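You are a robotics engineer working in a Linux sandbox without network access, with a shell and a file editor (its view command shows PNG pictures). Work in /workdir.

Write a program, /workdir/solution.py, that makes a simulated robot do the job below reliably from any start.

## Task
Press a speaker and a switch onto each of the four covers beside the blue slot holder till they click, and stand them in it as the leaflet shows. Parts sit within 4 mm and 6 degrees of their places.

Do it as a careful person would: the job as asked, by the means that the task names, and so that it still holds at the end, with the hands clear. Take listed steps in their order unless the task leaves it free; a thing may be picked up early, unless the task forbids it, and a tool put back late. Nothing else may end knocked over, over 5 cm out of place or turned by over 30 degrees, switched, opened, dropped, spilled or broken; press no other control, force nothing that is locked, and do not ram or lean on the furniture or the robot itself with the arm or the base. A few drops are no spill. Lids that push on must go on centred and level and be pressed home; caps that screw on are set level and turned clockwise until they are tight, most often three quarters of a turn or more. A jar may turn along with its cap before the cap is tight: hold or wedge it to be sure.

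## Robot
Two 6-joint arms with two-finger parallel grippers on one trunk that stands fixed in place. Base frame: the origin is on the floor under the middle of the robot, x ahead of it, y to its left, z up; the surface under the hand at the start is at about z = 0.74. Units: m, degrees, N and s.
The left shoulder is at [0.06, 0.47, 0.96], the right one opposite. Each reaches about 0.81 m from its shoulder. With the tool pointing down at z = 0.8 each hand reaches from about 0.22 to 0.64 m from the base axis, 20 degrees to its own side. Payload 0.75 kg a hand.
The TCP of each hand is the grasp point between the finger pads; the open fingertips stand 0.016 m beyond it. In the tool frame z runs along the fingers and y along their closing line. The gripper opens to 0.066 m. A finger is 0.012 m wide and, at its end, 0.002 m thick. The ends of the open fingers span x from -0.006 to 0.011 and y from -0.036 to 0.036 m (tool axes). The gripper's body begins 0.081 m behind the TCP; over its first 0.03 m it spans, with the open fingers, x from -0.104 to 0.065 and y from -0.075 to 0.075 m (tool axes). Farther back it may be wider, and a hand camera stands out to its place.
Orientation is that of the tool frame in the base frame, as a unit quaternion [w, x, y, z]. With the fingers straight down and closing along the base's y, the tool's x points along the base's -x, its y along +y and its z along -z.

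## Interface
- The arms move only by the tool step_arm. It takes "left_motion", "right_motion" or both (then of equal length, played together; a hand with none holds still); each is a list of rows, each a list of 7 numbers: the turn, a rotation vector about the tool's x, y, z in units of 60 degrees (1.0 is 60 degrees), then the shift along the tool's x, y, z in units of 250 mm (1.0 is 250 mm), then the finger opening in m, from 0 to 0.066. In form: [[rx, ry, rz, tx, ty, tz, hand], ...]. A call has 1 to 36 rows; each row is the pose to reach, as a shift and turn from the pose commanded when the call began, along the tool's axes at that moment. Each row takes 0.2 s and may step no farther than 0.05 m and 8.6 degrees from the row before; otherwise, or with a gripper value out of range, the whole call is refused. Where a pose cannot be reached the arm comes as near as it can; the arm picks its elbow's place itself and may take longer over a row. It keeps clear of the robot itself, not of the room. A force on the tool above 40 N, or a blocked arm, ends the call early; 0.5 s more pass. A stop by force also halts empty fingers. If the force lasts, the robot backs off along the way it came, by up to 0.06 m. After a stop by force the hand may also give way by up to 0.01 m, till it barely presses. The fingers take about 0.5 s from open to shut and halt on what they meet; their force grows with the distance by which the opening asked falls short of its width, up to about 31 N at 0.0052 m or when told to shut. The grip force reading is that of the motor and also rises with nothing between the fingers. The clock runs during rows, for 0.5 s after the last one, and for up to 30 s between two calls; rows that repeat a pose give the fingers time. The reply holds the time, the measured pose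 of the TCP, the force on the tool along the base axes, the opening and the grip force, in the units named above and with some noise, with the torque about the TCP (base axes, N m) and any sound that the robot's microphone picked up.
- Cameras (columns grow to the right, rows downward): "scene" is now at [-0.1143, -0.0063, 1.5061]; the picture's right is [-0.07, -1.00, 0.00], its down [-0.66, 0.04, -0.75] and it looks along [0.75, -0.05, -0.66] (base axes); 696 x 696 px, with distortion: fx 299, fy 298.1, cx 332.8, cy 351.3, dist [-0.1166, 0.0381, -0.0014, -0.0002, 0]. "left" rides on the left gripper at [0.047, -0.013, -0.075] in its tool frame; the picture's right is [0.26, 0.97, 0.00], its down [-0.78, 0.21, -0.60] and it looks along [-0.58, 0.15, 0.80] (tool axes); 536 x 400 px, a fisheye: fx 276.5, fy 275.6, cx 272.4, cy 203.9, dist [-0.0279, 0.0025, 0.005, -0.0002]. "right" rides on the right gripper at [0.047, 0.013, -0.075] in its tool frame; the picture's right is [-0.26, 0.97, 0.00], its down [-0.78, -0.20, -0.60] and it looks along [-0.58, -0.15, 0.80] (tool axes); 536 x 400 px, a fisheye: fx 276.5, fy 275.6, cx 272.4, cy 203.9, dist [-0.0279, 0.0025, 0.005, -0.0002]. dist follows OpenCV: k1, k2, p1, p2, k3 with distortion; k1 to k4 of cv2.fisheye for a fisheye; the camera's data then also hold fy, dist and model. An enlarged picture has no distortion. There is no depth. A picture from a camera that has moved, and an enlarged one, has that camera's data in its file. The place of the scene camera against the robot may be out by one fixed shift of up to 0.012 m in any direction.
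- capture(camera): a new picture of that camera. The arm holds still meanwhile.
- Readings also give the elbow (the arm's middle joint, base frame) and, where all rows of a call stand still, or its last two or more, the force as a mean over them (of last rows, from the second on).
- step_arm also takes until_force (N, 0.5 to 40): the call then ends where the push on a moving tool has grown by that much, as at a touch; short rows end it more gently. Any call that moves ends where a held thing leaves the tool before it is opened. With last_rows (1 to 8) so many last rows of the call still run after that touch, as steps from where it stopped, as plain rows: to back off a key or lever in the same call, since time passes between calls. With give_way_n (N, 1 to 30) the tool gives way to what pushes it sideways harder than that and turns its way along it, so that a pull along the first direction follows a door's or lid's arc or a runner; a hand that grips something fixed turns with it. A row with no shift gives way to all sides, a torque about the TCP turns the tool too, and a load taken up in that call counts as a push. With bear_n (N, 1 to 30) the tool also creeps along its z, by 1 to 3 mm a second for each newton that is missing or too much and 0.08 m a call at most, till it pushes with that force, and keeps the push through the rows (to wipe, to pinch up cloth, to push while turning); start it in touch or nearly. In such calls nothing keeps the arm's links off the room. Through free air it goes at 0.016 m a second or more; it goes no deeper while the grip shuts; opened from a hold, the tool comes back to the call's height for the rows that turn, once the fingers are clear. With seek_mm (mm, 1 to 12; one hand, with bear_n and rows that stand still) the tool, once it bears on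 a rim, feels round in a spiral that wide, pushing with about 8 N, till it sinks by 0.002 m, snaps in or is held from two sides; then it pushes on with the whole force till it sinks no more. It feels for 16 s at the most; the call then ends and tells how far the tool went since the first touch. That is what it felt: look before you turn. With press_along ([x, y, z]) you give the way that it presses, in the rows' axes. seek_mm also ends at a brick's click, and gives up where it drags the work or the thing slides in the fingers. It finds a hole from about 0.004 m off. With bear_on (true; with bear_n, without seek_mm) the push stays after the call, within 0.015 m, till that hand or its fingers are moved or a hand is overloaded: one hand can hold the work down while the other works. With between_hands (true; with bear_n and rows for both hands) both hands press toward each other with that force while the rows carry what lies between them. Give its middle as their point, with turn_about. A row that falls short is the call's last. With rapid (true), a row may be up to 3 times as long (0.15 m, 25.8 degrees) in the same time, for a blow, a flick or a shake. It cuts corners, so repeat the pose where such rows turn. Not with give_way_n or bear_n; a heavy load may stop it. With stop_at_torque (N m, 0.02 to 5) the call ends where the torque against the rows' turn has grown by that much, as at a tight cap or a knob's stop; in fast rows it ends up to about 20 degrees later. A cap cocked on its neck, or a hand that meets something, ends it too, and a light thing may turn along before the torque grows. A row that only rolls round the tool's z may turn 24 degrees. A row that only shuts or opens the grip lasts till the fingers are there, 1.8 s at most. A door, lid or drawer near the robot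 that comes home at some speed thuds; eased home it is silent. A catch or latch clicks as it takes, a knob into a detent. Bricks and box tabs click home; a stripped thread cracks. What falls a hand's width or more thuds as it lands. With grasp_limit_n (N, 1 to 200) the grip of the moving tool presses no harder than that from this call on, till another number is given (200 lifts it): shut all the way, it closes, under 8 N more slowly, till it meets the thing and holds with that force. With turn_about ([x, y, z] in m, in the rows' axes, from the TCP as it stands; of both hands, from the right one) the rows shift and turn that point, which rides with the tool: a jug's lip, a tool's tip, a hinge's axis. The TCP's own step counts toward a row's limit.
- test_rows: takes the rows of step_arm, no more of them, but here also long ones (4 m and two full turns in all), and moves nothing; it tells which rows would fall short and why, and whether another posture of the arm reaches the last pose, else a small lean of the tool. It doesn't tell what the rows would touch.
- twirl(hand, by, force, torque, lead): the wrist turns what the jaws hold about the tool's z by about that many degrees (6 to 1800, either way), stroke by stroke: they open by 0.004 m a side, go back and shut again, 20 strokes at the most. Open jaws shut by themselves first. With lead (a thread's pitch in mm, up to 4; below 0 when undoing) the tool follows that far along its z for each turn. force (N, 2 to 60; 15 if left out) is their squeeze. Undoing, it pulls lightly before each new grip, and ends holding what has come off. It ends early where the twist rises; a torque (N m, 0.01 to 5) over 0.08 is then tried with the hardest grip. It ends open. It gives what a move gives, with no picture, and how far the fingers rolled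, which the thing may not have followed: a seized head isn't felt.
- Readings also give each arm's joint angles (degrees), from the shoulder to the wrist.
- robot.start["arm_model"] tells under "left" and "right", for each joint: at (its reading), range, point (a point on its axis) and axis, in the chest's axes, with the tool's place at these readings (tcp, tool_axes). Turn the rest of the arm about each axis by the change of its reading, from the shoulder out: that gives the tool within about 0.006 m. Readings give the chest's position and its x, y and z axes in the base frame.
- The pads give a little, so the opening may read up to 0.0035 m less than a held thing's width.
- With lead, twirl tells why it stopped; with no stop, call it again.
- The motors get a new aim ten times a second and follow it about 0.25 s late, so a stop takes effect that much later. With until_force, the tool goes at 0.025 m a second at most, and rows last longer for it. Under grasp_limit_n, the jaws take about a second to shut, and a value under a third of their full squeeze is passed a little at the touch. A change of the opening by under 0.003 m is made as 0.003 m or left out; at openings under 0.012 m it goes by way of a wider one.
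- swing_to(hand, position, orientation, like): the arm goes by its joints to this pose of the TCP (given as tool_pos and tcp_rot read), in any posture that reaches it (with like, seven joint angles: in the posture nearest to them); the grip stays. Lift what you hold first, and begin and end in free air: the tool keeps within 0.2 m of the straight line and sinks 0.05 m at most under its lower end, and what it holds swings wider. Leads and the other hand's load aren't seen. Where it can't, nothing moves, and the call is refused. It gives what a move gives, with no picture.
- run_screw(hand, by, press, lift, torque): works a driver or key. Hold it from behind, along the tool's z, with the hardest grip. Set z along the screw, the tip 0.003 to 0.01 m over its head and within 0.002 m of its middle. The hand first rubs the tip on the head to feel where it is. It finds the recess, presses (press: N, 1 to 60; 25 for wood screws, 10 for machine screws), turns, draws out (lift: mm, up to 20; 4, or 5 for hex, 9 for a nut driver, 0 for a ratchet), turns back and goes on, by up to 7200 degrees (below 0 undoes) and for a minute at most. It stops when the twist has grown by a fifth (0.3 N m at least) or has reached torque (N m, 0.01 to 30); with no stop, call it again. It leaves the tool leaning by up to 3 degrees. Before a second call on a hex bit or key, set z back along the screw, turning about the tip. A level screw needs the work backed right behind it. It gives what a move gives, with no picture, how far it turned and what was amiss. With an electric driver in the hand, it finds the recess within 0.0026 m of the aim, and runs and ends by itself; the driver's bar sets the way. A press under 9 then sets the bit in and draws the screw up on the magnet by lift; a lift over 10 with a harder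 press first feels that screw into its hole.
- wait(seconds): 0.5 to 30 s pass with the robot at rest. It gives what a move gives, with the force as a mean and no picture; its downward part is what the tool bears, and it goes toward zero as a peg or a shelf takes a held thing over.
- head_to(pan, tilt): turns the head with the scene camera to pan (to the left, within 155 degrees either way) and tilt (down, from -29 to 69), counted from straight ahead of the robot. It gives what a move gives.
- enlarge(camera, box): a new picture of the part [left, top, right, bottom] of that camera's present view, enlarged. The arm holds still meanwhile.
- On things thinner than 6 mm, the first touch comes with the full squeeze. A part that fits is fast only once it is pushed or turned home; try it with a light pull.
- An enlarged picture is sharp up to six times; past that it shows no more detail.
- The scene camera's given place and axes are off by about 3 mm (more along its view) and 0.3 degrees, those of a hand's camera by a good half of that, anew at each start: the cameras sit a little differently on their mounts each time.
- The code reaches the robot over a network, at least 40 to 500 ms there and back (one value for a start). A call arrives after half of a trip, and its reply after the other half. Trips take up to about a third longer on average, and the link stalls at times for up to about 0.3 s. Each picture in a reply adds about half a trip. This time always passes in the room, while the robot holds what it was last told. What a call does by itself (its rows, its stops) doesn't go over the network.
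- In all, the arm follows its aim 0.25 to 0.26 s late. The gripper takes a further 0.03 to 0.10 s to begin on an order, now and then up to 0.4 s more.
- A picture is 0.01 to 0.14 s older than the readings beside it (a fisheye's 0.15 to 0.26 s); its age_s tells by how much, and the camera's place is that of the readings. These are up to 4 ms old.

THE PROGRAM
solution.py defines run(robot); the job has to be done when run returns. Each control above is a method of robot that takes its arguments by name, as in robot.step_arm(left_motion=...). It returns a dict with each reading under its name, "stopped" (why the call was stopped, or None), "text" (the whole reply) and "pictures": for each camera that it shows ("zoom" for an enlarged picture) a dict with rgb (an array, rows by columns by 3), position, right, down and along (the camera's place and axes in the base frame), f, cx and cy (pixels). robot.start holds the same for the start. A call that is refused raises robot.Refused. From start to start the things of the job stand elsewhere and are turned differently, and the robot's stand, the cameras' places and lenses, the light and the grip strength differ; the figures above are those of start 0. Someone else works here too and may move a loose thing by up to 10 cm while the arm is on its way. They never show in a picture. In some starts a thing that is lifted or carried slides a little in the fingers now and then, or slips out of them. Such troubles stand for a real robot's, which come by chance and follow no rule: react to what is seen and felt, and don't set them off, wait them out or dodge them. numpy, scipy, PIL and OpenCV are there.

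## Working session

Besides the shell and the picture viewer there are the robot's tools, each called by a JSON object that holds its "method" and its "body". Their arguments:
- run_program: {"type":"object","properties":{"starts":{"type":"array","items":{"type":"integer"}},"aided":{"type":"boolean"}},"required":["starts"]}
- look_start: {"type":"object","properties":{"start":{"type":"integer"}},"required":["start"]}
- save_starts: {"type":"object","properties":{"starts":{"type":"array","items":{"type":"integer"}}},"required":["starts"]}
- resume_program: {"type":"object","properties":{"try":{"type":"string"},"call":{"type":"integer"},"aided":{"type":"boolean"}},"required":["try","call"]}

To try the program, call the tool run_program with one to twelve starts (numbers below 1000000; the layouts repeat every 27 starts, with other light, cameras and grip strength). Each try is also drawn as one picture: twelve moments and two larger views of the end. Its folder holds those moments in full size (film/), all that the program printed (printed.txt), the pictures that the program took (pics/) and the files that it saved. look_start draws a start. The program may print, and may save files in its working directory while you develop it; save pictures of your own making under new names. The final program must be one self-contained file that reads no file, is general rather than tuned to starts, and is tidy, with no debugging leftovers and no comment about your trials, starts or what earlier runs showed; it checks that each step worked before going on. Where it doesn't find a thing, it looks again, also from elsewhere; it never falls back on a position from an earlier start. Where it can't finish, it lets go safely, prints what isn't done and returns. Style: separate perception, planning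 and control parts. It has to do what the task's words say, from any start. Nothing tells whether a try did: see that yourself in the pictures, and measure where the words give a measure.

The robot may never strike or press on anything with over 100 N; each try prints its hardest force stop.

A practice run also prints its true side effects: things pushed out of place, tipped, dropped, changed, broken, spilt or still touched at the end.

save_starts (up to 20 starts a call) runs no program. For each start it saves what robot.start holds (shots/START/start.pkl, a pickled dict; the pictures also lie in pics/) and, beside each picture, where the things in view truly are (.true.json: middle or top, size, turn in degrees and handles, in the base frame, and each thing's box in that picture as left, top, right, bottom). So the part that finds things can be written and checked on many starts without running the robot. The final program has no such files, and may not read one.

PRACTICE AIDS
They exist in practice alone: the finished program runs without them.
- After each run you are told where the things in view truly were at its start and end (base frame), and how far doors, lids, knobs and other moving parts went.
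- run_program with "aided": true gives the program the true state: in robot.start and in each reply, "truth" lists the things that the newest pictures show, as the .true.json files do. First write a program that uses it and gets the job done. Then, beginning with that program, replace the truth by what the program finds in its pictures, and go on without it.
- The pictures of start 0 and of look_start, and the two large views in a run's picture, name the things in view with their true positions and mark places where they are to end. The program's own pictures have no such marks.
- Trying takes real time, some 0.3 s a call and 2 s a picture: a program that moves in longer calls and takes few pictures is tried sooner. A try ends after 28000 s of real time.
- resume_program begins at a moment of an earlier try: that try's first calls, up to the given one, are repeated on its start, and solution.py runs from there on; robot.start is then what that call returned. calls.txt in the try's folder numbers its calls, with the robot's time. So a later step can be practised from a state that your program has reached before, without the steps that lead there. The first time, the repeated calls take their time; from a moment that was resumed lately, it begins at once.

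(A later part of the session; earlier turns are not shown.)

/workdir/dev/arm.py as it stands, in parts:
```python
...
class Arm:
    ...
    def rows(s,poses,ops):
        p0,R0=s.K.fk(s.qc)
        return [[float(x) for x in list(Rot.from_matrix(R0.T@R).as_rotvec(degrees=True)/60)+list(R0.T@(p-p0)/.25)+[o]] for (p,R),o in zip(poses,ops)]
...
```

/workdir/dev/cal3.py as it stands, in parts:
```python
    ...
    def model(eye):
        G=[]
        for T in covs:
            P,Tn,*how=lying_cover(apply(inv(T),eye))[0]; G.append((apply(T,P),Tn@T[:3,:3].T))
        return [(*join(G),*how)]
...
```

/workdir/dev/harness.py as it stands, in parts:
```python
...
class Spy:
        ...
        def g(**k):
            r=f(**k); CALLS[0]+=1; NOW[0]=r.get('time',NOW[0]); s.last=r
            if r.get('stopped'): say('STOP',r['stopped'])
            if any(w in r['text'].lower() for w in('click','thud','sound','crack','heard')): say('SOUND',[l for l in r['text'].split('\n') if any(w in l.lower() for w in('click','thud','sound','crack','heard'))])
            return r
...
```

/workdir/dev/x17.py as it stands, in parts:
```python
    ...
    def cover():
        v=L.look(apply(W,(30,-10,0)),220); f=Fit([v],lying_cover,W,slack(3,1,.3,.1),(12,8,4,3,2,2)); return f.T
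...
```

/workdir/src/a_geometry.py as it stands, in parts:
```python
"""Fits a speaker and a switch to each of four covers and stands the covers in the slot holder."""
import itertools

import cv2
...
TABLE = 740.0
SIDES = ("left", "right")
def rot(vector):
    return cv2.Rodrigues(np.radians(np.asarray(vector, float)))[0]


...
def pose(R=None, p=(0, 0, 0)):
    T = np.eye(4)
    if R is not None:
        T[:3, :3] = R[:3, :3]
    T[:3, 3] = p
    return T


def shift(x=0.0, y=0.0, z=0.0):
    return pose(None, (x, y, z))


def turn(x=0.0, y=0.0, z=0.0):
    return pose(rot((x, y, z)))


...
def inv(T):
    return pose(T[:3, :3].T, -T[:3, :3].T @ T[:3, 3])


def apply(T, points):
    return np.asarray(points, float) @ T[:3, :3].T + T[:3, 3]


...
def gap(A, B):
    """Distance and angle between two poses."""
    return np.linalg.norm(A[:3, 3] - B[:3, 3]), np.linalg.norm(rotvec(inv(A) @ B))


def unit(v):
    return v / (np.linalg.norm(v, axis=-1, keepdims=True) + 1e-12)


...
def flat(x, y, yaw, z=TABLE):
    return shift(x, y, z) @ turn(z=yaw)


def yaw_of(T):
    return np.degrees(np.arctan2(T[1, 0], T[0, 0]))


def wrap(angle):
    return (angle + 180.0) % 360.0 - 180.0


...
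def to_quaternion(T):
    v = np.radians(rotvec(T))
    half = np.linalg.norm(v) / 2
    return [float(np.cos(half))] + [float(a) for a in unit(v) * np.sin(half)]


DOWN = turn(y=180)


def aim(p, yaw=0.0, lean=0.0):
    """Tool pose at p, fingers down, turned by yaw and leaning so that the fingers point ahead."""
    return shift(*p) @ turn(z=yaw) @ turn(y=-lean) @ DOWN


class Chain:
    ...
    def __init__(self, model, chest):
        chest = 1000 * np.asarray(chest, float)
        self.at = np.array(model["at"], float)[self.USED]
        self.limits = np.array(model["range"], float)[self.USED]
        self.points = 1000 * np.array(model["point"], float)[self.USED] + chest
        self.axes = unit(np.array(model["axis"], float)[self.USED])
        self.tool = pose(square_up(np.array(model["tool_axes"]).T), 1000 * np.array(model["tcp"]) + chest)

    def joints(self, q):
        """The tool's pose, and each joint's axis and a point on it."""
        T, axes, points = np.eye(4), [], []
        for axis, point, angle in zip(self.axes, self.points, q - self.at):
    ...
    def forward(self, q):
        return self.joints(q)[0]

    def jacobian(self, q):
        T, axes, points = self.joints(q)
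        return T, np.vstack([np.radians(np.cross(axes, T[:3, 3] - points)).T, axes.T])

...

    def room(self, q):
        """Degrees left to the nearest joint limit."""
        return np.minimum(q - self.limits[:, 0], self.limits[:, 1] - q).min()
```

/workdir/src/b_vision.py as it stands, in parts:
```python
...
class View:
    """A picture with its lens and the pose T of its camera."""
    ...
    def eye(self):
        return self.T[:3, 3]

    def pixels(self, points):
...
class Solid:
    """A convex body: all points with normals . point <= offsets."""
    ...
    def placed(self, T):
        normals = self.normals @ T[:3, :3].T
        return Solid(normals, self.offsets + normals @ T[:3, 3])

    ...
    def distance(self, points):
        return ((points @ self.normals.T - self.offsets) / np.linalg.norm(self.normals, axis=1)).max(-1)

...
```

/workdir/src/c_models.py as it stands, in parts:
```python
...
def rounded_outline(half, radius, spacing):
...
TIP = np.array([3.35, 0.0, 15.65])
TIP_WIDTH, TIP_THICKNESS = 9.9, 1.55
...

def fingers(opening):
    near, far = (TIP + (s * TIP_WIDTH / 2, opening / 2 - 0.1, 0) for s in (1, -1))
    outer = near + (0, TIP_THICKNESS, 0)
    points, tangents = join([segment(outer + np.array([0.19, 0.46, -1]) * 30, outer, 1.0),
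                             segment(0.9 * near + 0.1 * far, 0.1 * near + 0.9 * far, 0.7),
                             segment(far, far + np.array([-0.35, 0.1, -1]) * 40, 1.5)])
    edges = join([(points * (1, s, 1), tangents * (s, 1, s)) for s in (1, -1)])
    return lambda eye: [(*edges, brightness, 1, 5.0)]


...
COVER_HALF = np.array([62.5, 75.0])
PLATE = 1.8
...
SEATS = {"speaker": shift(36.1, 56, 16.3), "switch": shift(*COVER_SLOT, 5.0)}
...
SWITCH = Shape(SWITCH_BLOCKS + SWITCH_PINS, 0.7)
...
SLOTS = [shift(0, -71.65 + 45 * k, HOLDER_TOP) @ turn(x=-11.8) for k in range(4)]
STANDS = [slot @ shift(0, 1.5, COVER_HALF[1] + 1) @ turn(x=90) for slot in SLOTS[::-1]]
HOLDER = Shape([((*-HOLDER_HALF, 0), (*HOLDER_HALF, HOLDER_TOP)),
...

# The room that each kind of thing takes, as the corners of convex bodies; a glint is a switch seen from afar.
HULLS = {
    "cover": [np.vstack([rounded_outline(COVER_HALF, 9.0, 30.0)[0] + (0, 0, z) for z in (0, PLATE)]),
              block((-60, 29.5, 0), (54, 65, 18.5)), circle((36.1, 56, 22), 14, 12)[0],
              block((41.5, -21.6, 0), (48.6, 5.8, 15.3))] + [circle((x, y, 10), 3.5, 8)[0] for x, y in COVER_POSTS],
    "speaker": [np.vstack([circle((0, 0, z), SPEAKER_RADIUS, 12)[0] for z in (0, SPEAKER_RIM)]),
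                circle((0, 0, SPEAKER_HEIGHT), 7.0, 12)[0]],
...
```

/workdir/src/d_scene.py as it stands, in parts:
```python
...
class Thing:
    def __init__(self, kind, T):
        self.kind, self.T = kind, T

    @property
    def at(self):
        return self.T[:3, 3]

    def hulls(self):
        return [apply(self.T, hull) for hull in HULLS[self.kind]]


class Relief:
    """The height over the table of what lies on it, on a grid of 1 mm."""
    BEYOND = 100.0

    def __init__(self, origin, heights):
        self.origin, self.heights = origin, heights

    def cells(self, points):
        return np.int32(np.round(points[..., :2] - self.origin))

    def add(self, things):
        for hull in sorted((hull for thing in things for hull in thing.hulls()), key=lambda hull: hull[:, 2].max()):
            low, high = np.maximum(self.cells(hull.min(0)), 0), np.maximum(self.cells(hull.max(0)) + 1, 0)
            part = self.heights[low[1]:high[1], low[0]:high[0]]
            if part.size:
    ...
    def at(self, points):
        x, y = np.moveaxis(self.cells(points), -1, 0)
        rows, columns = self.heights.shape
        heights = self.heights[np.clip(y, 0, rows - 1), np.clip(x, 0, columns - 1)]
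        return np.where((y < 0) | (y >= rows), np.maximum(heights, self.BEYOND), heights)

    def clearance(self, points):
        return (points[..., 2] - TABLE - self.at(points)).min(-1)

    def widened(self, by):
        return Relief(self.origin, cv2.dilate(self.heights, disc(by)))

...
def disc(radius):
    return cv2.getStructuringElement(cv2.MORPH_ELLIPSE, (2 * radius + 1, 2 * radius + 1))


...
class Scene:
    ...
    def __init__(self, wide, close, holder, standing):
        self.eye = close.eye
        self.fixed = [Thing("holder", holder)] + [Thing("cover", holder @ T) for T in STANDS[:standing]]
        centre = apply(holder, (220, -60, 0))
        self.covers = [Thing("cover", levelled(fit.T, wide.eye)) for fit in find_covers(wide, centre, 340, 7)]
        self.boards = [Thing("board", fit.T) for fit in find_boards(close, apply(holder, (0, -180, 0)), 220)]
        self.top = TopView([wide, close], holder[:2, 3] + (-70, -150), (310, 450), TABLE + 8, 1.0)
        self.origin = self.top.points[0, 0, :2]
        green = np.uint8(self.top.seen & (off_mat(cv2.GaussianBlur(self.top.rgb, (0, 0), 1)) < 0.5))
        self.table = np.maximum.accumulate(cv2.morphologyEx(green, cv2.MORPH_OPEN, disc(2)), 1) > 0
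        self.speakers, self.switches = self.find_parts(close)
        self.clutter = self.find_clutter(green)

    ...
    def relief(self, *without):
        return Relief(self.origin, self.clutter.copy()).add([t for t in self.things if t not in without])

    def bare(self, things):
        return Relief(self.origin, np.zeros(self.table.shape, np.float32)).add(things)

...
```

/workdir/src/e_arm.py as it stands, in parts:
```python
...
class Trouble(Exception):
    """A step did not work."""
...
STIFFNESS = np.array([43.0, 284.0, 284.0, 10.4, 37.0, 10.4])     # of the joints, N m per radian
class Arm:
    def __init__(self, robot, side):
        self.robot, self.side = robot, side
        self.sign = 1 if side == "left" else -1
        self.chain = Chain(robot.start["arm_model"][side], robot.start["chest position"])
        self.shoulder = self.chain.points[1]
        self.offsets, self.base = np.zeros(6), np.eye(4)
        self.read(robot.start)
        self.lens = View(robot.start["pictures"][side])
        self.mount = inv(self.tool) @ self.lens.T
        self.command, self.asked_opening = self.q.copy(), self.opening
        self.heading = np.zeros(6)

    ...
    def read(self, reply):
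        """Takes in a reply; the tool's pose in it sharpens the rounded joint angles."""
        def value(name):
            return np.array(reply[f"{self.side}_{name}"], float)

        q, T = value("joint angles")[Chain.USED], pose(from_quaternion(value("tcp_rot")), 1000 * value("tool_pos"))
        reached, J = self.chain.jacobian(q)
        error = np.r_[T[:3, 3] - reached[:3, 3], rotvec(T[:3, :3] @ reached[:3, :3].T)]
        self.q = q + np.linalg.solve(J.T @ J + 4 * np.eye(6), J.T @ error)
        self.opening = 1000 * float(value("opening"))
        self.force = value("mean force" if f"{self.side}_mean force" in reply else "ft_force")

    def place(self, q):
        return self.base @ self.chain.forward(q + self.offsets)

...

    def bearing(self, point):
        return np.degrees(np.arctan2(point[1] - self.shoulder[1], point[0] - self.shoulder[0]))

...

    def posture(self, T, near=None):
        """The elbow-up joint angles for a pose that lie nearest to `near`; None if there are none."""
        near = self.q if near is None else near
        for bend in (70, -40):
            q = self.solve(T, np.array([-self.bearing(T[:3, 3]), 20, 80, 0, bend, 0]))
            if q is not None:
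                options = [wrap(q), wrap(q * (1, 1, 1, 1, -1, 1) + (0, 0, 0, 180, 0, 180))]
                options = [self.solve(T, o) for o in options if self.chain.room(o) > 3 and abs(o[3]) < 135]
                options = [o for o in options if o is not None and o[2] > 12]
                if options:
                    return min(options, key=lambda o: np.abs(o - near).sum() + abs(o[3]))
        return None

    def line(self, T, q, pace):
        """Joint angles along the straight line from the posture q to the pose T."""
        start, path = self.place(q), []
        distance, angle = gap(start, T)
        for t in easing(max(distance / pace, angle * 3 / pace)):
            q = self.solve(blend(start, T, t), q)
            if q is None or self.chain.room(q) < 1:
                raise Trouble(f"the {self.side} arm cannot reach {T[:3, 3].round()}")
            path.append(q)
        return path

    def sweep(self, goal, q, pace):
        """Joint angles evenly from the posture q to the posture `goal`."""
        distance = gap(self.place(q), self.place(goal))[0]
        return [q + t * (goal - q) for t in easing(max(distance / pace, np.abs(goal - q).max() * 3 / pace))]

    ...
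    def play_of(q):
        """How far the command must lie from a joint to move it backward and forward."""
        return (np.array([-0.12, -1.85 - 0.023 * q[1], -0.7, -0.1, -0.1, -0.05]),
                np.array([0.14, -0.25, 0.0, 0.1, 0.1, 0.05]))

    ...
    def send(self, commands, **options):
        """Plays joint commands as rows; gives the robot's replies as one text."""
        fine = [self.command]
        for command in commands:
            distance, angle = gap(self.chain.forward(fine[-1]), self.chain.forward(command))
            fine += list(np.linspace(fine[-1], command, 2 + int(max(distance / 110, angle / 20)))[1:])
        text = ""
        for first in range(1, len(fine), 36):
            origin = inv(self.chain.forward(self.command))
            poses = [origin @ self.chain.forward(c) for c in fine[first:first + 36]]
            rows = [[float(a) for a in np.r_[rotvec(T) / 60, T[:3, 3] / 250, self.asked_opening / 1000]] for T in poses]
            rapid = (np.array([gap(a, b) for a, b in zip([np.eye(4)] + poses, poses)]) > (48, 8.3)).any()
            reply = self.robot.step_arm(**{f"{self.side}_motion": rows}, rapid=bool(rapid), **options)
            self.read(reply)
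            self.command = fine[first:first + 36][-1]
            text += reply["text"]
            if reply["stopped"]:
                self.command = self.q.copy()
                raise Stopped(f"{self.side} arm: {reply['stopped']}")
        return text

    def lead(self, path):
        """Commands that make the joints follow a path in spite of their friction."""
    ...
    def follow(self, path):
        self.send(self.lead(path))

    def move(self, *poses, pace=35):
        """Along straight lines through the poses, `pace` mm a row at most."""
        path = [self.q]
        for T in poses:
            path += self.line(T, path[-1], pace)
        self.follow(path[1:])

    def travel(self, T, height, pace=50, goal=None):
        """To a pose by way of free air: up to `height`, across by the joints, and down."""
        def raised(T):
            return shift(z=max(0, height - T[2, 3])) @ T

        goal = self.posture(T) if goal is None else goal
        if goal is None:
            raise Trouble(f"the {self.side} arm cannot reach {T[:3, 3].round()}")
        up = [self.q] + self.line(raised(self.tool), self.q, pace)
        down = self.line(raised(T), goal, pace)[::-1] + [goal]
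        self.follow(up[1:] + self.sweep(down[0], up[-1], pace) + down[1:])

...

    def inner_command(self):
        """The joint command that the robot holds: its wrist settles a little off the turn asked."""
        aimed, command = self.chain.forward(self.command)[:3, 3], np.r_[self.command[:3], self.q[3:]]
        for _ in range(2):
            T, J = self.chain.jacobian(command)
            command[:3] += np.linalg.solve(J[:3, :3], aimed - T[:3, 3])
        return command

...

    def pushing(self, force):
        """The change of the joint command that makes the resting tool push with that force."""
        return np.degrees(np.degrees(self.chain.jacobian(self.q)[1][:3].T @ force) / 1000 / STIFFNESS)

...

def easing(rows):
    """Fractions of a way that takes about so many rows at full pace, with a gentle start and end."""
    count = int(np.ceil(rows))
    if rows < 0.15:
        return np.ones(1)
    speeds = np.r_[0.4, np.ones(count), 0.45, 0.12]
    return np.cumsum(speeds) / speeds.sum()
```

```bash
cd /workdir && python3 - <<'E'
p='src/a_geometry.py'; s=open(p).read()
s=s.replace("import itertools\n","import functools\nimport itertools\n")
s=s.replace('''DOWN = turn(y=180)
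''','''def angle_between(a, b):
    return np.degrees(np.arccos(np.clip(unit(np.asarray(a, float)) @ unit(np.asarray(b, float)), -1, 1)))


def turning(a, b):
    """The least turn that takes the direction a to the direction b."""
    return pose(rot(unit(np.cross(a, b)) * angle_between(a, b)))


UP = np.array([0.0, 0.0, 1.0])
DOWN = turn(y=180)
''')
s=s.replace('''1000 * np.array(model["tcp"]) + chest)
''','''1000 * np.array(model["tcp"]) + chest)
        tool, axes, points = self.joints(np.zeros(6))
        self.shoulder, self.wrist, self.handedness = points[1], apply(inv(tool), points[4]), np.sign(axes[0, 2])
        self.upper_arm, self.forearm = (complex(*link[::-2]) for link in (points[2] - points[1], points[4] - points[2]))
''')
s=s.replace('''    def room(self, q):''','''    def posture(self, target):
        """Joint angles for a pose with the elbow up and the wrist bent forward; None where it is out of reach."""
        x, y, z = apply(target, self.wrist) - self.shoulder
        a, b, out = self.upper_arm, self.forearm, complex(z, np.hypot(x, y))
        cosine = (abs(out) ** 2 - abs(a) ** 2 - abs(b) ** 2) / (2 * abs(a * b))
        if abs(cosine) > 1:
            return None
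        swivel, elbow = np.arctan2(y, x), np.arccos(cosine) + np.angle(a / b)
        shoulder = np.angle(out / (a + b * np.exp(1j * elbow)))
        M = rot((0, -np.degrees(shoulder + elbow), 0)) @ rot((0, 0, -np.degrees(swivel))) @ target[:3, :3]
        rolls = self.handedness * np.array([swivel, np.arctan2(M[1, 2], M[0, 2]), np.arctan2(M[2, 1], -M[2, 0])])
        return np.degrees([rolls[0], shoulder, elbow, rolls[1], np.arccos(np.clip(M[2, 2], -1, 1)), rolls[2]])

    def room(self, q):''')
open(p,'w').write(s)

p='src/c_models.py'; s=open(p).read()
s=s.replace("COVER_HALF[1] + 1)","COVER_HALF[1] + 3.5)")
s=s.replace('''"cover": [np.vstack([rounded_outline(COVER_HALF, 9.0, 30.0)[0] + (0, 0, z) for z in (0, PLATE)]),''','''"cover": [np.vstack([FOOTPRINT, FOOTPRINT + (0, 0, PLATE)]),''')
s=s.replace('''# The room that each''','''FOOTPRINT = np.vstack([rounded_outline(COVER_HALF, 9.0, 7.0)[0],
                       [(x, y, 0) for x in np.linspace(-52, 52, 11) for y in np.linspace(-65, 65, 14)]])

# The room that each''')
s=s.replace('''def fingers(opening):''','''@functools.cache
def hand_points(opening):
    """Points on the fingers, the gripper's body and the camera."""
    points = [TIP + (x, s * y, -back) for back in (0, 2, 4, 7, 10, 14, 18, 23, 30, 40, 50, 65, 80)
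              for x in np.linspace(-TIP_WIDTH / 2 - 0.35 * back, TIP_WIDTH / 2 + 0.19 * back, 5)
              for y in (opening / 2 + 0.1 * back, opening / 2 + TIP_THICKNESS + 0.46 * back) for s in (1, -1)]
    points += itertools.product(np.linspace(-104, 65, 9), np.linspace(-75, 75, 8), (-81, -111))
    points += itertools.product((-104, -60, -20, 20, 65), (-40, 0, 40), (-140, -170))
    points += itertools.product((30, 65), (-30, 0, 30), (-60,))
    return np.array(points)


def fingers(opening):''')
open(p,'w').write(s)

p='src/d_scene.py'; s=open(p).read()
s=s.replace("        self.table = np.maximum.accumulate(cv2.morphologyEx(green, cv2.MORPH_OPEN, disc(2)), 1) > 0\n",
"        behind_edge = np.maximum.accumulate(cv2.morphologyEx(green, cv2.MORPH_OPEN, disc(2)), 1)\n        self.table = cv2.morphologyEx(behind_edge, cv2.MORPH_CLOSE, disc(6)) > 0\n")
s=s.replace('''    def bare(self, things):''','''    def free_room(self, *without):
        """How far each place on the mat is from the nearest thing or edge, laid out like a relief."""
        free = np.pad((self.relief(*without).heights == 0)[1:-1, 1:-1] & self.table[1:-1, 1:-1], 1)
        return Relief(self.origin, cv2.distanceTransform(np.uint8(free), cv2.DIST_L2, 5), 0.0)

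    def bare(self, things):''')
s=s.replace('''    BEYOND = 100.0

    def __init__(self, origin, heights):
        self.origin, self.heights = origin, heights
''','''
    def __init__(self, origin, heights, beyond=100.0):
        self.origin, self.heights, self.beyond = origin, heights, beyond
''').replace("self.BEYOND","self.beyond")
open(p,'w').write(s)

p='src/e_arm.py'; s=open(p).read()
s=s.replace('''        self.shoulder = self.chain.points[1]
        self.offsets, self.base = np.zeros(6), np.eye(4)
''','''        self.shoulder = self.chain.shoulder
        self.offsets, self.base = np.zeros(6), np.eye(4)
        self.held, self.grasp, self.snapped = None, None, False
''')
s=s.replace('''in reply else "ft_force")
''','''in reply else "ft_force")
        self.snapped |= "snap" in str(reply.get("heard"))
''')
s=s.replace('''    def bearing(self, point):''','''    @property
    def load(self):
        """The pose of the thing held."""
        return self.tool @ inv(self.grasp)

    def bearing(self, point):''')
old=s[s.index("    def posture(self, T, near=None):"):s.index("    def line(self")]
s=s.replace(old,'''    def posture(self, T):
        """The joint angles for a pose, well away from a straight elbow or wrist; None if there are none."""
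        q = self.chain.posture(inv(self.base) @ T)
        if q is None or q[2] < 30 or q[4] < 15 or abs(q[3]) > 150 or self.chain.room(q - self.offsets) < 4:
            return None
        return q - self.offsets

''')
old=s[s.index("    def travel(self"):s.index("    def inner_command")]
s=s.replace(old,'''    def travel(self, postures, pace=50):
        """By the joints through the postures."""
        path = [self.q]
        for q in postures:
            if np.abs(q - path[-1]).max() > 0.2:
                path += self.sweep(q, path[-1], pace)
        self.follow(path[1:])

    def swing(self, q):
        """To a posture by the robot's own joint move, which also makes the commanded pose known."""
        command = q + np.mean(self.play_of(q), 0)
        aimed = self.chain.forward(command)
        self.read(self.robot.swing_to(hand=self.side, position=[float(a) for a in aimed[:3, 3] / 1000],
                                      orientation=to_quaternion(aimed),
                                      like=[float(a) for a in np.insert(q, 2, 0)]))
        self.command, self.heading = command, np.zeros(6)

''')
s=s.replace('''        """Plays joint commands as rows; gives the robot's replies as one text."""''','''        """Plays joint commands as rows."""''')
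s=s.replace('''        text = ""
''','').replace('''            text += reply["text"]
''','').replace('''        return text
''','')
old=s[s.index("    def pushing(self"):s.index("def easing")]
s=s.replace(old,'''    def drag(self, T, force):
        """Along a straight line to the pose, bearing down with that force by way of the joints' softness."""
        commands = self.lead([self.q] + self.line(T, self.q, 10))
        self.send([c + np.degrees(np.degrees(-force * self.chain.jacobian(c)[1][2]) / 1000 / STIFFNESS)
                   for c in commands])

    def press_home(self, force, width):
        """Presses down while feeling round for the seat, `width` mm at most; tells whether something snapped."""
        self.snapped = False
        along = [float(a) for a in -self.chain.forward(self.command)[2, :3]]
        try:
            self.send([self.command] * 3, bear_n=force, seek_mm=width, press_along=along)
        except Stopped:
            pass
        self.command, self.heading = self.q.copy(), np.zeros(6)
        return self.snapped

    def grip(self, opening, limit=200):
        self.asked_opening = opening
        self.send([self.command], grasp_limit_n=limit)

    def let_go(self, opening):
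        self.held = None
        self.grip(opening)


''')
s+='''class Head:
    """The camera on the robot's head, set once to look at the table."""

    def __init__(self, robot):
        self.robot, self.shift = robot, np.eye(4)
        robot.head_to(pan=0, tilt=52)
        self.whole = View(robot.capture(camera="scene")["pictures"]["scene"])

    def look(self, point, span):
        """An enlarged picture, about `span` mm wide at that point."""
        middle = self.whole.pixels(np.asarray(point, float))
        half = self.whole.f[0] * span / 2 / np.linalg.norm(point - self.whole.eye)
        box = [int(a) for a in np.r_[middle - half, middle + half]]
        view = View(self.robot.enlarge(camera="scene", box=box)["pictures"]["zoom"])
        view.T = self.shift @ view.T
        return view


'''
open(p,'w').write(s)
E
cat > src/g_planning.py <<'E'
# ======================================================================================
# Planning: grasps, places and routes. Costs are in rough units of bother, infinite where it can't be done.
# ======================================================================================

class Grasp:
    """A way to hold a thing: the tool's pose T in its frame, the opening before and the reading after."""

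    def __init__(self, tips, opening, width, cost=0.0):
        self.T, self.opening, self.width, self.cost = tips @ shift(*-TIP), opening, width, cost


# A cover is held across its batteries, a speaker by its magnet. A switch is fitted while held by its sides; as it
# lies on one of them, a first hand takes it by the ends of its flange.
COVER_GRASPS = [Grasp(shift(-16, 47, 4.8 + abs(lean) / 15) @ turn(y=lean) @ turn(z=a) @ DOWN, 54, 34.4, abs(lean) / 25)
                for lean in (0, 12, -12, 23, -23, 33, -33) for a in (0, 180)]
SPEAKER_GRASPS = [Grasp(shift(z=3.9) @ turn(z=a) @ DOWN, 22, 13.2, abs(wrap(a - 90)) / 200)
                  for a in (90, 65, 115, -90, -65, -115)]
FITTING_GRASPS = [Grasp(shift(z=1.5) @ turn(z=a) @ DOWN, 20, 6.0) for a in (90, -90)]
SIDE_GRASPS = [Grasp(shift(z=3.5) @ turn(x=roll) @ turn(z=a) @ DOWN @ shift(z=2), opening, 6.0, cost)
               for roll in range(-180, 180, 20) for a in (90, -90) for opening, cost in ((20, 0.5), (13, 1.5))]
END_GRASPS = [Grasp(shift(z=0.3) @ turn(y=roll) @ turn(x=skew) @ turn(z=a) @ DOWN @ shift(z=depth), opening, 26.8,
                    abs(skew) / 8 + (2.2 - depth) + (35 - opening) / 3)
              for roll in range(-180, 180, 10) for skew in (0, 12, -12) for a in (0, 180)
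              for depth in (2.2, 1.4, 0.4) for opening in (35, 32)]
ACROSS_GRASPS = [Grasp(shift(0, -1.5, 3) @ turn(y=side) @ turn(x=lean) @ turn(z=a) @ DOWN @ shift(z=depth), 21, 13.5,
                       1 + (2.2 - depth)) for side in (90, -90) for lean in (0, 15, -15, 30, -30)
                 for a in (90, -90) for depth in (2.2, 1.0)]

REST = np.array([0.0, -14.0, 124.0, 0.0, 70.0, 0.0])
HOVER = 45.0


def cheapest(options):
    """The option, a tuple that begins with its cost, that costs least; None where none can be done."""
    return min((option for option in options if option[0] < np.inf), key=lambda option: option[0], default=None)


def tilt(T):
    return angle_between(T[:3, 2], -UP)


def strain(arm, *poses):
    """How awkward the worst of these poses is for the arm."""
    worst = 0.0
    for T in poses:
        q = arm.posture(T)
        if q is None:
            return np.inf
        shortfalls = np.maximum(0, (52 - q[2], 30 - q[4], 20 - arm.chain.room(q)))
        worst = max(worst, np.sum((shortfalls / 10) ** 2) + abs(q[5]) / 500)
    return worst


class Workspace:
    """Judges poses of the hands among the things on the table, leaving out those `without`."""

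    def __init__(self, scene, *without):
        self.relief = scene.relief(*without)
        self.margins = [self.relief.widened(by) for by in (1, 3, 8)]

    def crowding(self, T, *openings):
        """How near the hand at this pose comes to things, at any of the openings."""
        points = apply(T, np.vstack([hand_points(round(opening)) for opening in openings]))
        near, fair, wide = (relief.clearance(points) < 0.3 for relief in self.margins)
        return np.inf if near else 2.0 * fair + 0.4 * wide

    def cost(self, arm, T, grasp):
        """Of coming down to a thing at the pose T and gripping it."""
        tool = T @ grasp.T
        if tilt(tool) > 50:
            return np.inf
        cost = grasp.cost + strain(arm, tool, shift(z=HOVER + 25) @ tool) + (tilt(tool) / 30) ** 2
        return cost if cost == np.inf else cost + self.crowding(tool, grasp.opening, grasp.width + 2)

    def room(self, arm, q):
        """The height of the arm and its load over what lies near beneath."""
        points = [hand_points(round(max(arm.opening, arm.asked_opening)))]
        if arm.held:
            points += [apply(inv(arm.grasp), hull) for hull in HULLS[arm.held.kind]]
        T, _, joints = arm.chain.joints(q + arm.offsets)
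        forearm = np.linspace(joints[2], joints[4], 12) - 55 * UP
        return self.margins[-1].clearance(apply(arm.base, np.vstack([apply(T, np.vstack(points)), forearm])))

    def route(self, arm, goal):
        """Postures that lead through free air to the posture `goal`: up, across and down."""
        def raised(q, height, drawn_in):
            q = q.copy()
            while arm.place(q)[2, 3] < height and q[1] > -40 and q[2] < 160:
                q += (0, -1.5, drawn_in, 0, 0, 0)
            return q

        def least_room(way):
            return min(self.room(arm, q) for a, b in zip(way, way[1:])
                       for q in np.linspace(a, b, 2 + int(np.abs(b - a).max() / 4)))

        wanted, tried = min(30.0, self.room(arm, arm.q), self.room(arm, goal)) - 3, []
        for height, drawn_in in itertools.product((0, 820, 860, 900, 950, 1000, 1070), (0.0, 0.8)):
            way = [arm.q, raised(arm.q, height, drawn_in), raised(goal, height, drawn_in), goal]
            tried.append((least_room(way), way[1:]))
            if tried[-1][0] >= wanted:
                break
        room, way = max(tried, key=lambda option: option[0])
        if room < min(wanted, 5):
            raise Trouble(f"there is no free way for the {arm.side} arm")
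        return way


def viewpoint(arm, point, distance, yaw, lean, slant=15):
    """The tool pose at which the camera sees a point `slant` degrees off the tool's axis, toward the fingers."""
    T = aim((0, 0, 0), yaw, lean)
    sight = arm.mount[:3, 3] + distance * unit(np.array([-np.tan(np.radians(slant)), 0.1 * arm.sign, 1]))
    return shift(*(point - T[:3, :3] @ sight)) @ T


def plan_close_look(space, arm, point, roll, lean):
    """The posture nearest to the one wished for a close look at a point of the table."""
    options = []
    for more_roll, more_lean, farther in itertools.product((0, 20, -20, 45, -45), (0, 10, -10, 20), (0, 25, 60)):
        yaw = arm.bearing(point) + arm.sign * (roll + more_roll)
        q = arm.posture(viewpoint(arm, point, 140 + farther, yaw, lean + more_lean, 20))
        if q is not None and space.room(arm, q) > 12:
            options.append((abs(more_roll) + 2 * abs(more_lean) + farther, q))
            if options[-1][0] == 0:
                break
    if not options:
        raise Trouble(f"the {arm.side} hand cannot come near {point.round()}")
    return cheapest(options)[1]


# ---- covers

def entry(stand, grasp):
    """The tool's poses from before a slot down into it, along its back wall."""
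    return [stand @ shift(0, up, out) @ grasp for up, out in ((58, 40), (39, 7), (27, 1.5), (14, 1), (3, 0))]


def plan_standing(space, arm, T, stand):
    """The cost and the grasp for taking a cover from the pose T to its stand."""
    return cheapest((space.cost(arm, T, grasp) + strain(arm, *entry(stand, grasp.T)[::2]), grasp)
                    for grasp in COVER_GRASPS)


def plan_carrying(space, arms, T, target):
    """The cost, the arm and the grasp for taking a lying cover from the pose T to the target."""
    starts = [(space.cost(arm, T, grasp), arm, grasp) for arm in arms for grasp in COVER_GRASPS]
    return cheapest((cost + space.cost(arm, target, grasp), arm, grasp) for cost, arm, grasp in starts if cost < np.inf)


def fitting_strain(arm, T, kind):
    """Of fitting a part to a cover at the pose T."""
    seats = [T @ SEATS[kind] @ grasp.T for grasp in (SPEAKER_GRASPS[::3] if kind == "speaker" else FITTING_GRASPS)]
    return min(strain(arm, seat, shift(z=HOVER) @ seat) for seat in seats)


def bench_cost(space, arms, T, stand, missing):
    """Of fitting the missing parts to a cover at the pose T and then standing it."""
    standing = plan_standing(space, arms[0], T, stand)
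    cost = standing[0] if standing else np.inf
    if "speaker" in missing:
        cost += fitting_strain(arms[0], T, "speaker")
    if "switch" in missing:
        cost += sum(fitting_strain(arm, T, "switch") for arm in arms)
    return cost


def bench_places(arms, free):
    """Free poses for a cover with the seats of its parts in reach, the likeliest first."""
    def stretch(arm, points, easy):
        return (np.maximum(0, np.linalg.norm(points[:, :2] - arm.shoulder[:2], axis=1) - easy) / 12) ** 2

    (left, right), found = arms, []
    places = np.array([(x, y, TABLE) for x in range(260, 480, 5) for y in range(-140, 140, 5)], float)
    for yaw in range(0, 360, 10):
        speaker_seat, switch_seat, grip = (places + apply(turn(z=yaw), T[:3, 3])
                                           for T in (*SEATS.values(), COVER_GRASPS[0].T))
        cost = (stretch(left, speaker_seat, 560) + stretch(left, switch_seat, 560) + stretch(right, switch_seat, 560)
                + stretch(left, grip, 575) / 10)
        near = np.flatnonzero(cost < 12)
        room = free.at(places[near, None] + apply(turn(z=yaw), FOOTPRINT)).min(1)
        cost = np.where(room >= 7.5, cost[near] + np.maximum(0, 18 - room) / 4, np.inf)
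        for _ in range(3):
            if cost.min(initial=np.inf) < np.inf:
                best = places[near[cost.argmin()]]
                found.append((cost.min(), flat(*best[:2], yaw)))
                cost[np.linalg.norm(places[near] - best, axis=1) < 25] = np.inf
    return sorted(found, key=lambda place: place[0])


def plan_bench(scene, arms, cover, stand, missing, *ignored):
    """Where to work on a cover: the cost, its pose there, and the arm and grasp that bring it, if it has to move."""
    space, options = Workspace(scene, cover, *ignored), []
    if all(space.cost(arm, cover.T, grasp) == np.inf for arm in arms for grasp in COVER_GRASPS):
        return None
    options.append((bench_cost(space, arms, cover.T, stand, missing) - 3, cover.T, None, None))
    for rough, T in bench_places(arms, scene.free_room(cover, *ignored))[:40]:
        carrying = plan_carrying(space, arms, cover.T, T)
        if carrying:
            options.append((rough / 2 + carrying[0] + bench_cost(space, arms, T, stand, missing), T, *carrying[1:]))
    return cheapest(options)


def plan_aside(scene, arms, cover):
    """The cost, the pose, the arm and the grasp for putting a cover out of the way, to the right."""
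    space, free = Workspace(scene, cover), scene.free_room(cover)
    targets = [flat(x, y, yaw_of(cover.T)) for x in range(300, 560, 20) for y in range(-420, -140, 20)]
    targets = [T for T in targets if free.at(apply(T, FOOTPRINT)).min() > 12 and gap(T, cover.T)[0] > 60]
    plans = [(T, plan_carrying(space, arms, cover.T, T)) for T in targets]
    return cheapest((plan[0] + T[1, 3] / 100, T, *plan[1:]) for T, plan in plans if plan)


def plan_dragging(scene, arm, cover):
    """For a cover out of reach: the cost, the tool's pose on its bare plate, and the shift that brings it nearer."""
    free, wrists = scene.free_room(cover), [apply(cover.T @ g.T, arm.chain.wrist) for g in COVER_GRASPS[:10]]
    footprint, strokes = apply(cover.T, FOOTPRINT), []
    at_first = free.at(footprint).min()
    for heading in range(90, 300, 10):
        way, least = apply(turn(z=heading), (1, 0, 0)), 25.0
        for length in range(10, 200, 10):
            room = free.at(footprint + length * way).min()
            if room < min(at_first + length / 10 - 2, 9):
                break
            least = min(least, room + max(0, 40 - length) / 2)
            beyond = np.linalg.norm(wrists + length * way - arm.shoulder, axis=1).min() - 555
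            if length >= 30:
                strokes.append((max(0, beyond) / 8 + length / 60 + (25 - least) / 8, length * way))
    if not strokes:
        return None
    cost, by = cheapest(strokes)
    space, touches = Workspace(scene), []
    for x, y, lean, roll in itertools.product((-45, -15, 10, 28), (-60, -20, 15), (0, 10, 20, 30, 38), (0, 25, -25)):
        spot = apply(cover.T, (x, y, PLATE + TIP_WIDTH / 2 * np.sin(np.radians(lean))))
        T = aim(spot, arm.bearing(spot) + roll, lean) @ shift(*-TIP)
        bother = strain(arm, T, shift(z=HOVER) @ T, shift(*by) @ T) + lean / 15 + np.hypot(x, y) / 60 + abs(roll) / 80
        if bother < np.inf:
            touches.append((cost + bother + 2 * space.crowding(shift(z=2) @ T, DRAG_OPENING), inv(cover.T) @ T, by))
    return cheapest(touches)


DRAG_OPENING = 24


# ---- speakers and switches

def plan_fitting(arm, seat, grasps):
    """The cost and the grasp, out of these, with which the arm can bring a part down to its seat."""
    return cheapest((strain(arm, seat @ grasp.T, shift(z=HOVER) @ seat @ grasp.T), grasp) for grasp in grasps)


def plan_handover(space, giver, taker, held, seat):
    """How a switch passes from the hand that holds it at the pose `held` in its frame to the one that fits it.

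    Gives the cost, the switch's pose between the hands, and the taker's grasp.
    """
    apart = angle_between(held[:3, 2], -UP)
    grasps = [(plan[0], plan[1]) for plan in (plan_fitting(taker, seat, [g]) for g in FITTING_GRASPS) if plan]
    if apart < 84 or not grasps:
        return None
    across, options = unit(held[:3, 2] * (1, 1, 0) + (1e-6, 0, 0)), []
    upright = turn(z=-np.degrees(np.arctan2(across[1], across[0])))
    height = TABLE + 50 + max(0, apart - 105) * 1.2
    for x, y, heading, share in itertools.product((320, 370), (-25, 25), (-30, 0, 30), (0.5, 0.4, 0.6)):
        T = shift(x, y, height) @ turn(z=heading - 90 * giver.sign) @ turn(y=share * apart) @ upright
        for fitting, grasp in grasps:
            cost = (fitting + strain(giver, T @ held, T @ held @ shift(z=-40)) + abs(share - 0.5)
                    + strain(taker, T @ grasp.T, T @ grasp.T @ shift(z=-HOVER)))
            options.append((cost + max(0, 100 - apart) / 8 + (height - TABLE - 50) / 25, T, grasp))
    for cost, T, grasp in sorted(options, key=lambda option: option[0]):
        for lift in (0, 20, 45) if cost < np.inf else ():
            hands = np.vstack([apply(T @ held, hand_points(35)), apply(T @ grasp.T, hand_points(20))])
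            if space.margins[-1].clearance(hands) + lift > 15:
                return cost + lift / 25, shift(z=lift) @ T, grasp
    return None


def plan_setting_down(scene, arm, part, held, keep_free=()):
    """The cost and the pose in which to lay a small part, held at the pose `held` in its frame, on the bare mat."""
    free, space = scene.free_room(part), Workspace(scene, part)
    rests = [turning(up, UP) for up in ([UP] if part.kind == "speaker" else [(1, 0, 0), (-1, 0, 0), UP])]
    rest = next((T for T in rests if tilt(T @ held) < 42), turning(held[:3, 2], -UP))
    rest = shift(z=-min(apply(rest, hull)[:, 2].min() for hull in HULLS[part.kind])) @ rest
    places = np.array([(x, y, TABLE) for x in range(240, 480, 8) for y in range(-100, 330, 8)], float)
    room = free.at(places)
    for T in keep_free:
        room = np.minimum(room, Solid.box((*-COVER_HALF, -9), (*COVER_HALF, 9)).placed(T).distance(places) - 10)
    cost = np.where(room > 16, np.maximum(0, 40 - room) / 6 + np.abs(places[:, 1] - 100) / 100, np.inf)
    cost += np.maximum(0, np.linalg.norm(places[:, :2] - arm.shoulder[:2], axis=1) - 550) / 4
    options = []
    for k in np.argsort(cost)[:25]:
        for yaw in range(0, 360, 30):
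            T = flat(*places[k, :2], yaw) @ rest
            bother = cost[k] + strain(arm, T @ held, shift(z=HOVER) @ T @ held)
            if bother < np.inf:
                options.append((bother + space.crowding(shift(z=3) @ T @ held, 36), T))
    return cheapest(options)


def plan_picking(scene, arms, part, seat, failed):
    """The cost, the arm and the grasp for a small part, and what follows: to "fit", "hand over" or "set down".

    Grasps like those that have `failed` cost more. With no seat the part is only to be moved away.
    """
    space = Workspace(scene, part)
    grasps = SPEAKER_GRASPS if part.kind == "speaker" else FITTING_GRASPS + SIDE_GRASPS + END_GRASPS + ACROSS_GRASPS
    grasps = [grasp for grasp in grasps if (part.T @ grasp.T)[2, 2] < -0.6]
    picks = []
    for arm, grasp in itertools.product(arms, grasps):
        cost = space.cost(arm, part.T, grasp)
        if cost < np.inf:
            cost += 3 * sum(np.all(np.less(gap(part.T @ grasp.T, T), (8, 15))) for T in failed)
            picks.append((cost, arm, grasp))
    options = []
    for cost, arm, grasp in sorted(picks, key=lambda pick: pick[0])[:60]:
        if options and cheapest(options)[0] <= cost:
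            break
        options.append((cost + (0 if seat is None else 12), arm, grasp, "set down"))
        if seat is not None and grasp.width > 20:
            handover = plan_handover(space, arm, arms[arm is arms[0]], grasp.T, seat)
            options += [(cost + 1 + handover[0], arm, grasp, "hand over")] if handover else []
        elif seat is not None and tilt(grasp.T) < 1:
            fitting = plan_fitting(arm, seat, [grasp])
            options += [(cost + fitting[0], arm, grasp, "fit")] if fitting else []
    return cheapest(options)


E
cat > dev/t15.py <<'E'
exec(open('dev/lib.py').read())
class Rob: pass
def arms_of(s):
    r=Rob(); r.start=pickle.load(open('shots/%d/start.pkl'%s,'rb')); return [Arm(r,x) for x in SIDES]
class TrueScene(Scene):
    def __init__(self,s):
        th=json.load(open('shots/%d/pics/000_scene.true.json'%s))['things']; g=lambda n:[(1000*np.array(t['centre']),t) for t in th if n in t['name']]
        tr=g('tray')[0][0]; H=flat(tr[0]+137,tr[1]-195.5,-90); self.H=H
        self.fixed=[Thing('holder',H)]; self.covers=[Thing('cover',flat(*p[:2],t['yaw'])) for p,t in g('cover')]
        self.boards=[Thing('board',flat(*p[:2],t['yaw'])) for p,t in g('parts board')]
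        self.speakers=[Thing('speaker',flat(*p[:2],t['yaw'],p[2]-3)) for p,t in g('speaker')]; self.switches=[Thing('glint',shift(*p)) for p,t in g('switch')]
        self.origin=H[:2,3]+(-380,-600); self.table=np.zeros((900,620),bool); self.table[:,100:]=True
        self.clutter=np.zeros((900,620),np.float32); c=np.int32(tr[:2]-self.origin); self.clutter[c[1]-90:c[1]+90,c[0]-90:c[0]+100]=25; self.clutter[:,608:]=300; self.clutter[:75,300:]=25
if __name__=='__main__' and len(sys.argv)>1:
  arms=arms_of(0); a=arms[1]; q=np.array([20,30,70,-40,50,100.]); print(a.chain.posture(a.chain.forward(q)),arms[0].chain.posture(arms[0].chain.forward(q)))
  for s in map(int,sys.argv[1:]):
    sc=TrueScene(s); out=[]; t=time.time(); k=0; n=0
    while k<4 and n<12:
        n+=1; stand=sc.H@STANDS[k]; miss=['speaker','switch']
        P=[(plan_bench(sc,arms,c,stand,miss),c) for c in sc.covers]; P=cheapest((p[0],p,c) for p,c in P if p)
        if P:
            (cost,W,arm,g),c=P[1:]; out.append('(%d %d %d c%.0f %s)'%(*W[:2,3],yaw_of(W),cost,arm.side[0]+'%d'%tilt(g.T) if arm else '-')); sc.covers.remove(c); sc.fixed.append(Thing('cover',stand)); k+=1; continue
        P=[(plan_bench(sc,arms,c,stand,miss,*sc.switches),c) for c in sc.covers]; P=cheapest((p[0],p,c) for p,c in P if p)
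        if P:
            W=P[1][1]; b=min(sc.switches,key=lambda x:np.linalg.norm(x.at-W[:3,3])); sc.switches.remove(b); out.append('MOVE SWITCH'); continue
        P=cheapest((p[0],p,c,a) for c in sc.covers for a in arms for p in [plan_dragging(sc,a,c)] if p)
        if not P: out.append('STUCK'); break
        _,(cost,T,by),c,a=P; c.T=shift(*by*.93)@c.T; out.append('drag %s%d %d,%d c%.0f'%(a.side[0],tilt(T),*by[:2],cost))
    print(s,'%.0fs'%(time.time()-t),*out,flush=True)
E
python3 dev/t15.py 0 1 2 3 4 5 6 7 8 9 > /tmp/a.txt 2>&1 & python3 dev/t15.py 10 11 12 13 14 15 16 17 18 19 2>&1 | tail -12; wait; tail -12 /tmp/a.txt
```

```text
[ 20.    30.    69.99 -40.05  50.02 100.07] [ 19.98  29.98  70.04 -40.06  49.98 100.08]
10 4s (345 30 180 c7 l0) (350 20 180 c3 r0) (365 -45 90 c7 r23) drag l30 -131,-47 c7 drag l20 0,30 c3 drag l20 -29,5 c2 drag l10 -30,0 c2 (350 10 0 c7 l12)
11 3s (365 -45 90 c6 r12) (365 -45 90 c3 r0) (365 -45 90 c6 r12) drag r20 -137,-115 c7 (365 -45 90 c4 r0)
12 3s (365 -45 90 c4 r0) (365 -45 90 c3 r0) (365 -45 90 c4 r0) drag r20 -51,-61 c4 (365 -45 90 c7 r23)
13 3s (310 -80 90 c4 r0) (310 -80 90 c4 r0) (310 -80 90 c5 r12) drag r0 -68,-12 c2 (310 -80 90 c6 r12)
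14 3s (305 -100 90 c10 r0) (305 -100 90 c9 r0) (305 -100 90 c9 r0) (305 -100 90 c16 r33)
15 5s MOVE SWITCH (365 -45 90 c8 r23) (365 -45 90 c3 r0) (365 -45 90 c8 r23) drag r20 -34,-93 c6 (365 -45 90 c7 r23)
16 2s (310 -75 90 c4 r0) (310 -75 90 c3 r0) (310 -75 90 c3 r0) drag r0 -46,-17 c2 (310 -75 90 c5 r12)
17 2s (400 -50 90 c16 r12) (400 -50 90 c14 r0) (400 -50 90 c15 r0) drag r20 -140,-51 c6 (400 -50 90 c18 r12)
18 5s MOVE SWITCH (315 -75 80 c5 r0) (315 -75 80 c4 r0) (315 -75 80 c4 r0) (315 -75 80 c10 r23)
19 4s (355 -30 90 c7 r12) (365 -45 90 c3 r0) (365 -45 90 c3 r0) drag r20 -95,-55 c5 (365 -45 90 c8 r23)
[ 20.    30.    69.99 -40.05  50.02 100.07] [ 19.98  29.98  70.04 -40.06  49.98 100.08]
0 2s (365 -45 90 c5 r12) (365 -45 90 c3 r0) drag r0 -88,-15 c3 (365 -45 90 c5 r12) drag r20 -131,-47 c5 (365 -45 90 c7 r12)
1 4s MOVE SWITCH (365 -45 90 c4 r0) (365 -45 90 c3 r0) drag r0 -70,0 c2 (365 -45 90 c6 r12) drag r10 -68,-57 c4 (365 -45 90 c7 r23)
2 3s (365 -45 90 c5 r12) (365 -45 90 c3 r0) (365 -45 90 c5 r12) drag r10 -95,-55 c4 (365 -45 90 c7 r12)
3 3s (360 55 -90 c5 l0) (355 25 180 c3 r0) drag r10 -88,-15 c3 (355 25 180 c6 r12) drag l30 -150,0 c7 (360 55 -90 c11 l12)
4 2s (305 -95 90 c8 r0) (305 -95 90 c7 r0) (305 -95 90 c7 r0) drag r20 -53,-44 c4 (305 -95 90 c11 r12)
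5 3s (365 -45 90 c5 r0) (365 -45 90 c3 r0) drag r0 -60,0 c2 (365 -45 90 c6 r12) drag r20 -103,-60 c5 (365 -45 90 c8 r23)
6 5s (315 -10 90 c3 l0) (315 -25 90 c2 r0) (315 -25 90 c1 r0) (335 -20 130 c9 r33)
7 4s (315 -15 90 c3 l0) (315 -25 90 c2 r0) (315 -25 90 c2 r0) drag r20 -112,-41 c5 (315 -50 90 c6 r23)
8 4s (315 -20 90 c3 r0) (315 -25 90 c2 r0) (315 -25 90 c2 r0) drag r10 -69,-40 c4 (315 -50 90 c5 r23)
9 22s drag r0 -29,5 c1 drag r0 -28,10 c1 drag r0 -10,-28 c1 drag r0 -15,-25 c1 drag r0 0,-30 c1 drag r0 0,-30 c1 drag r0 0,30 c1 drag r0 0,-30 c1 drag r0 0,30 c1 drag r0 0,-30 c1 drag r0 0,30 c1 drag r0 0,-30 c1
```

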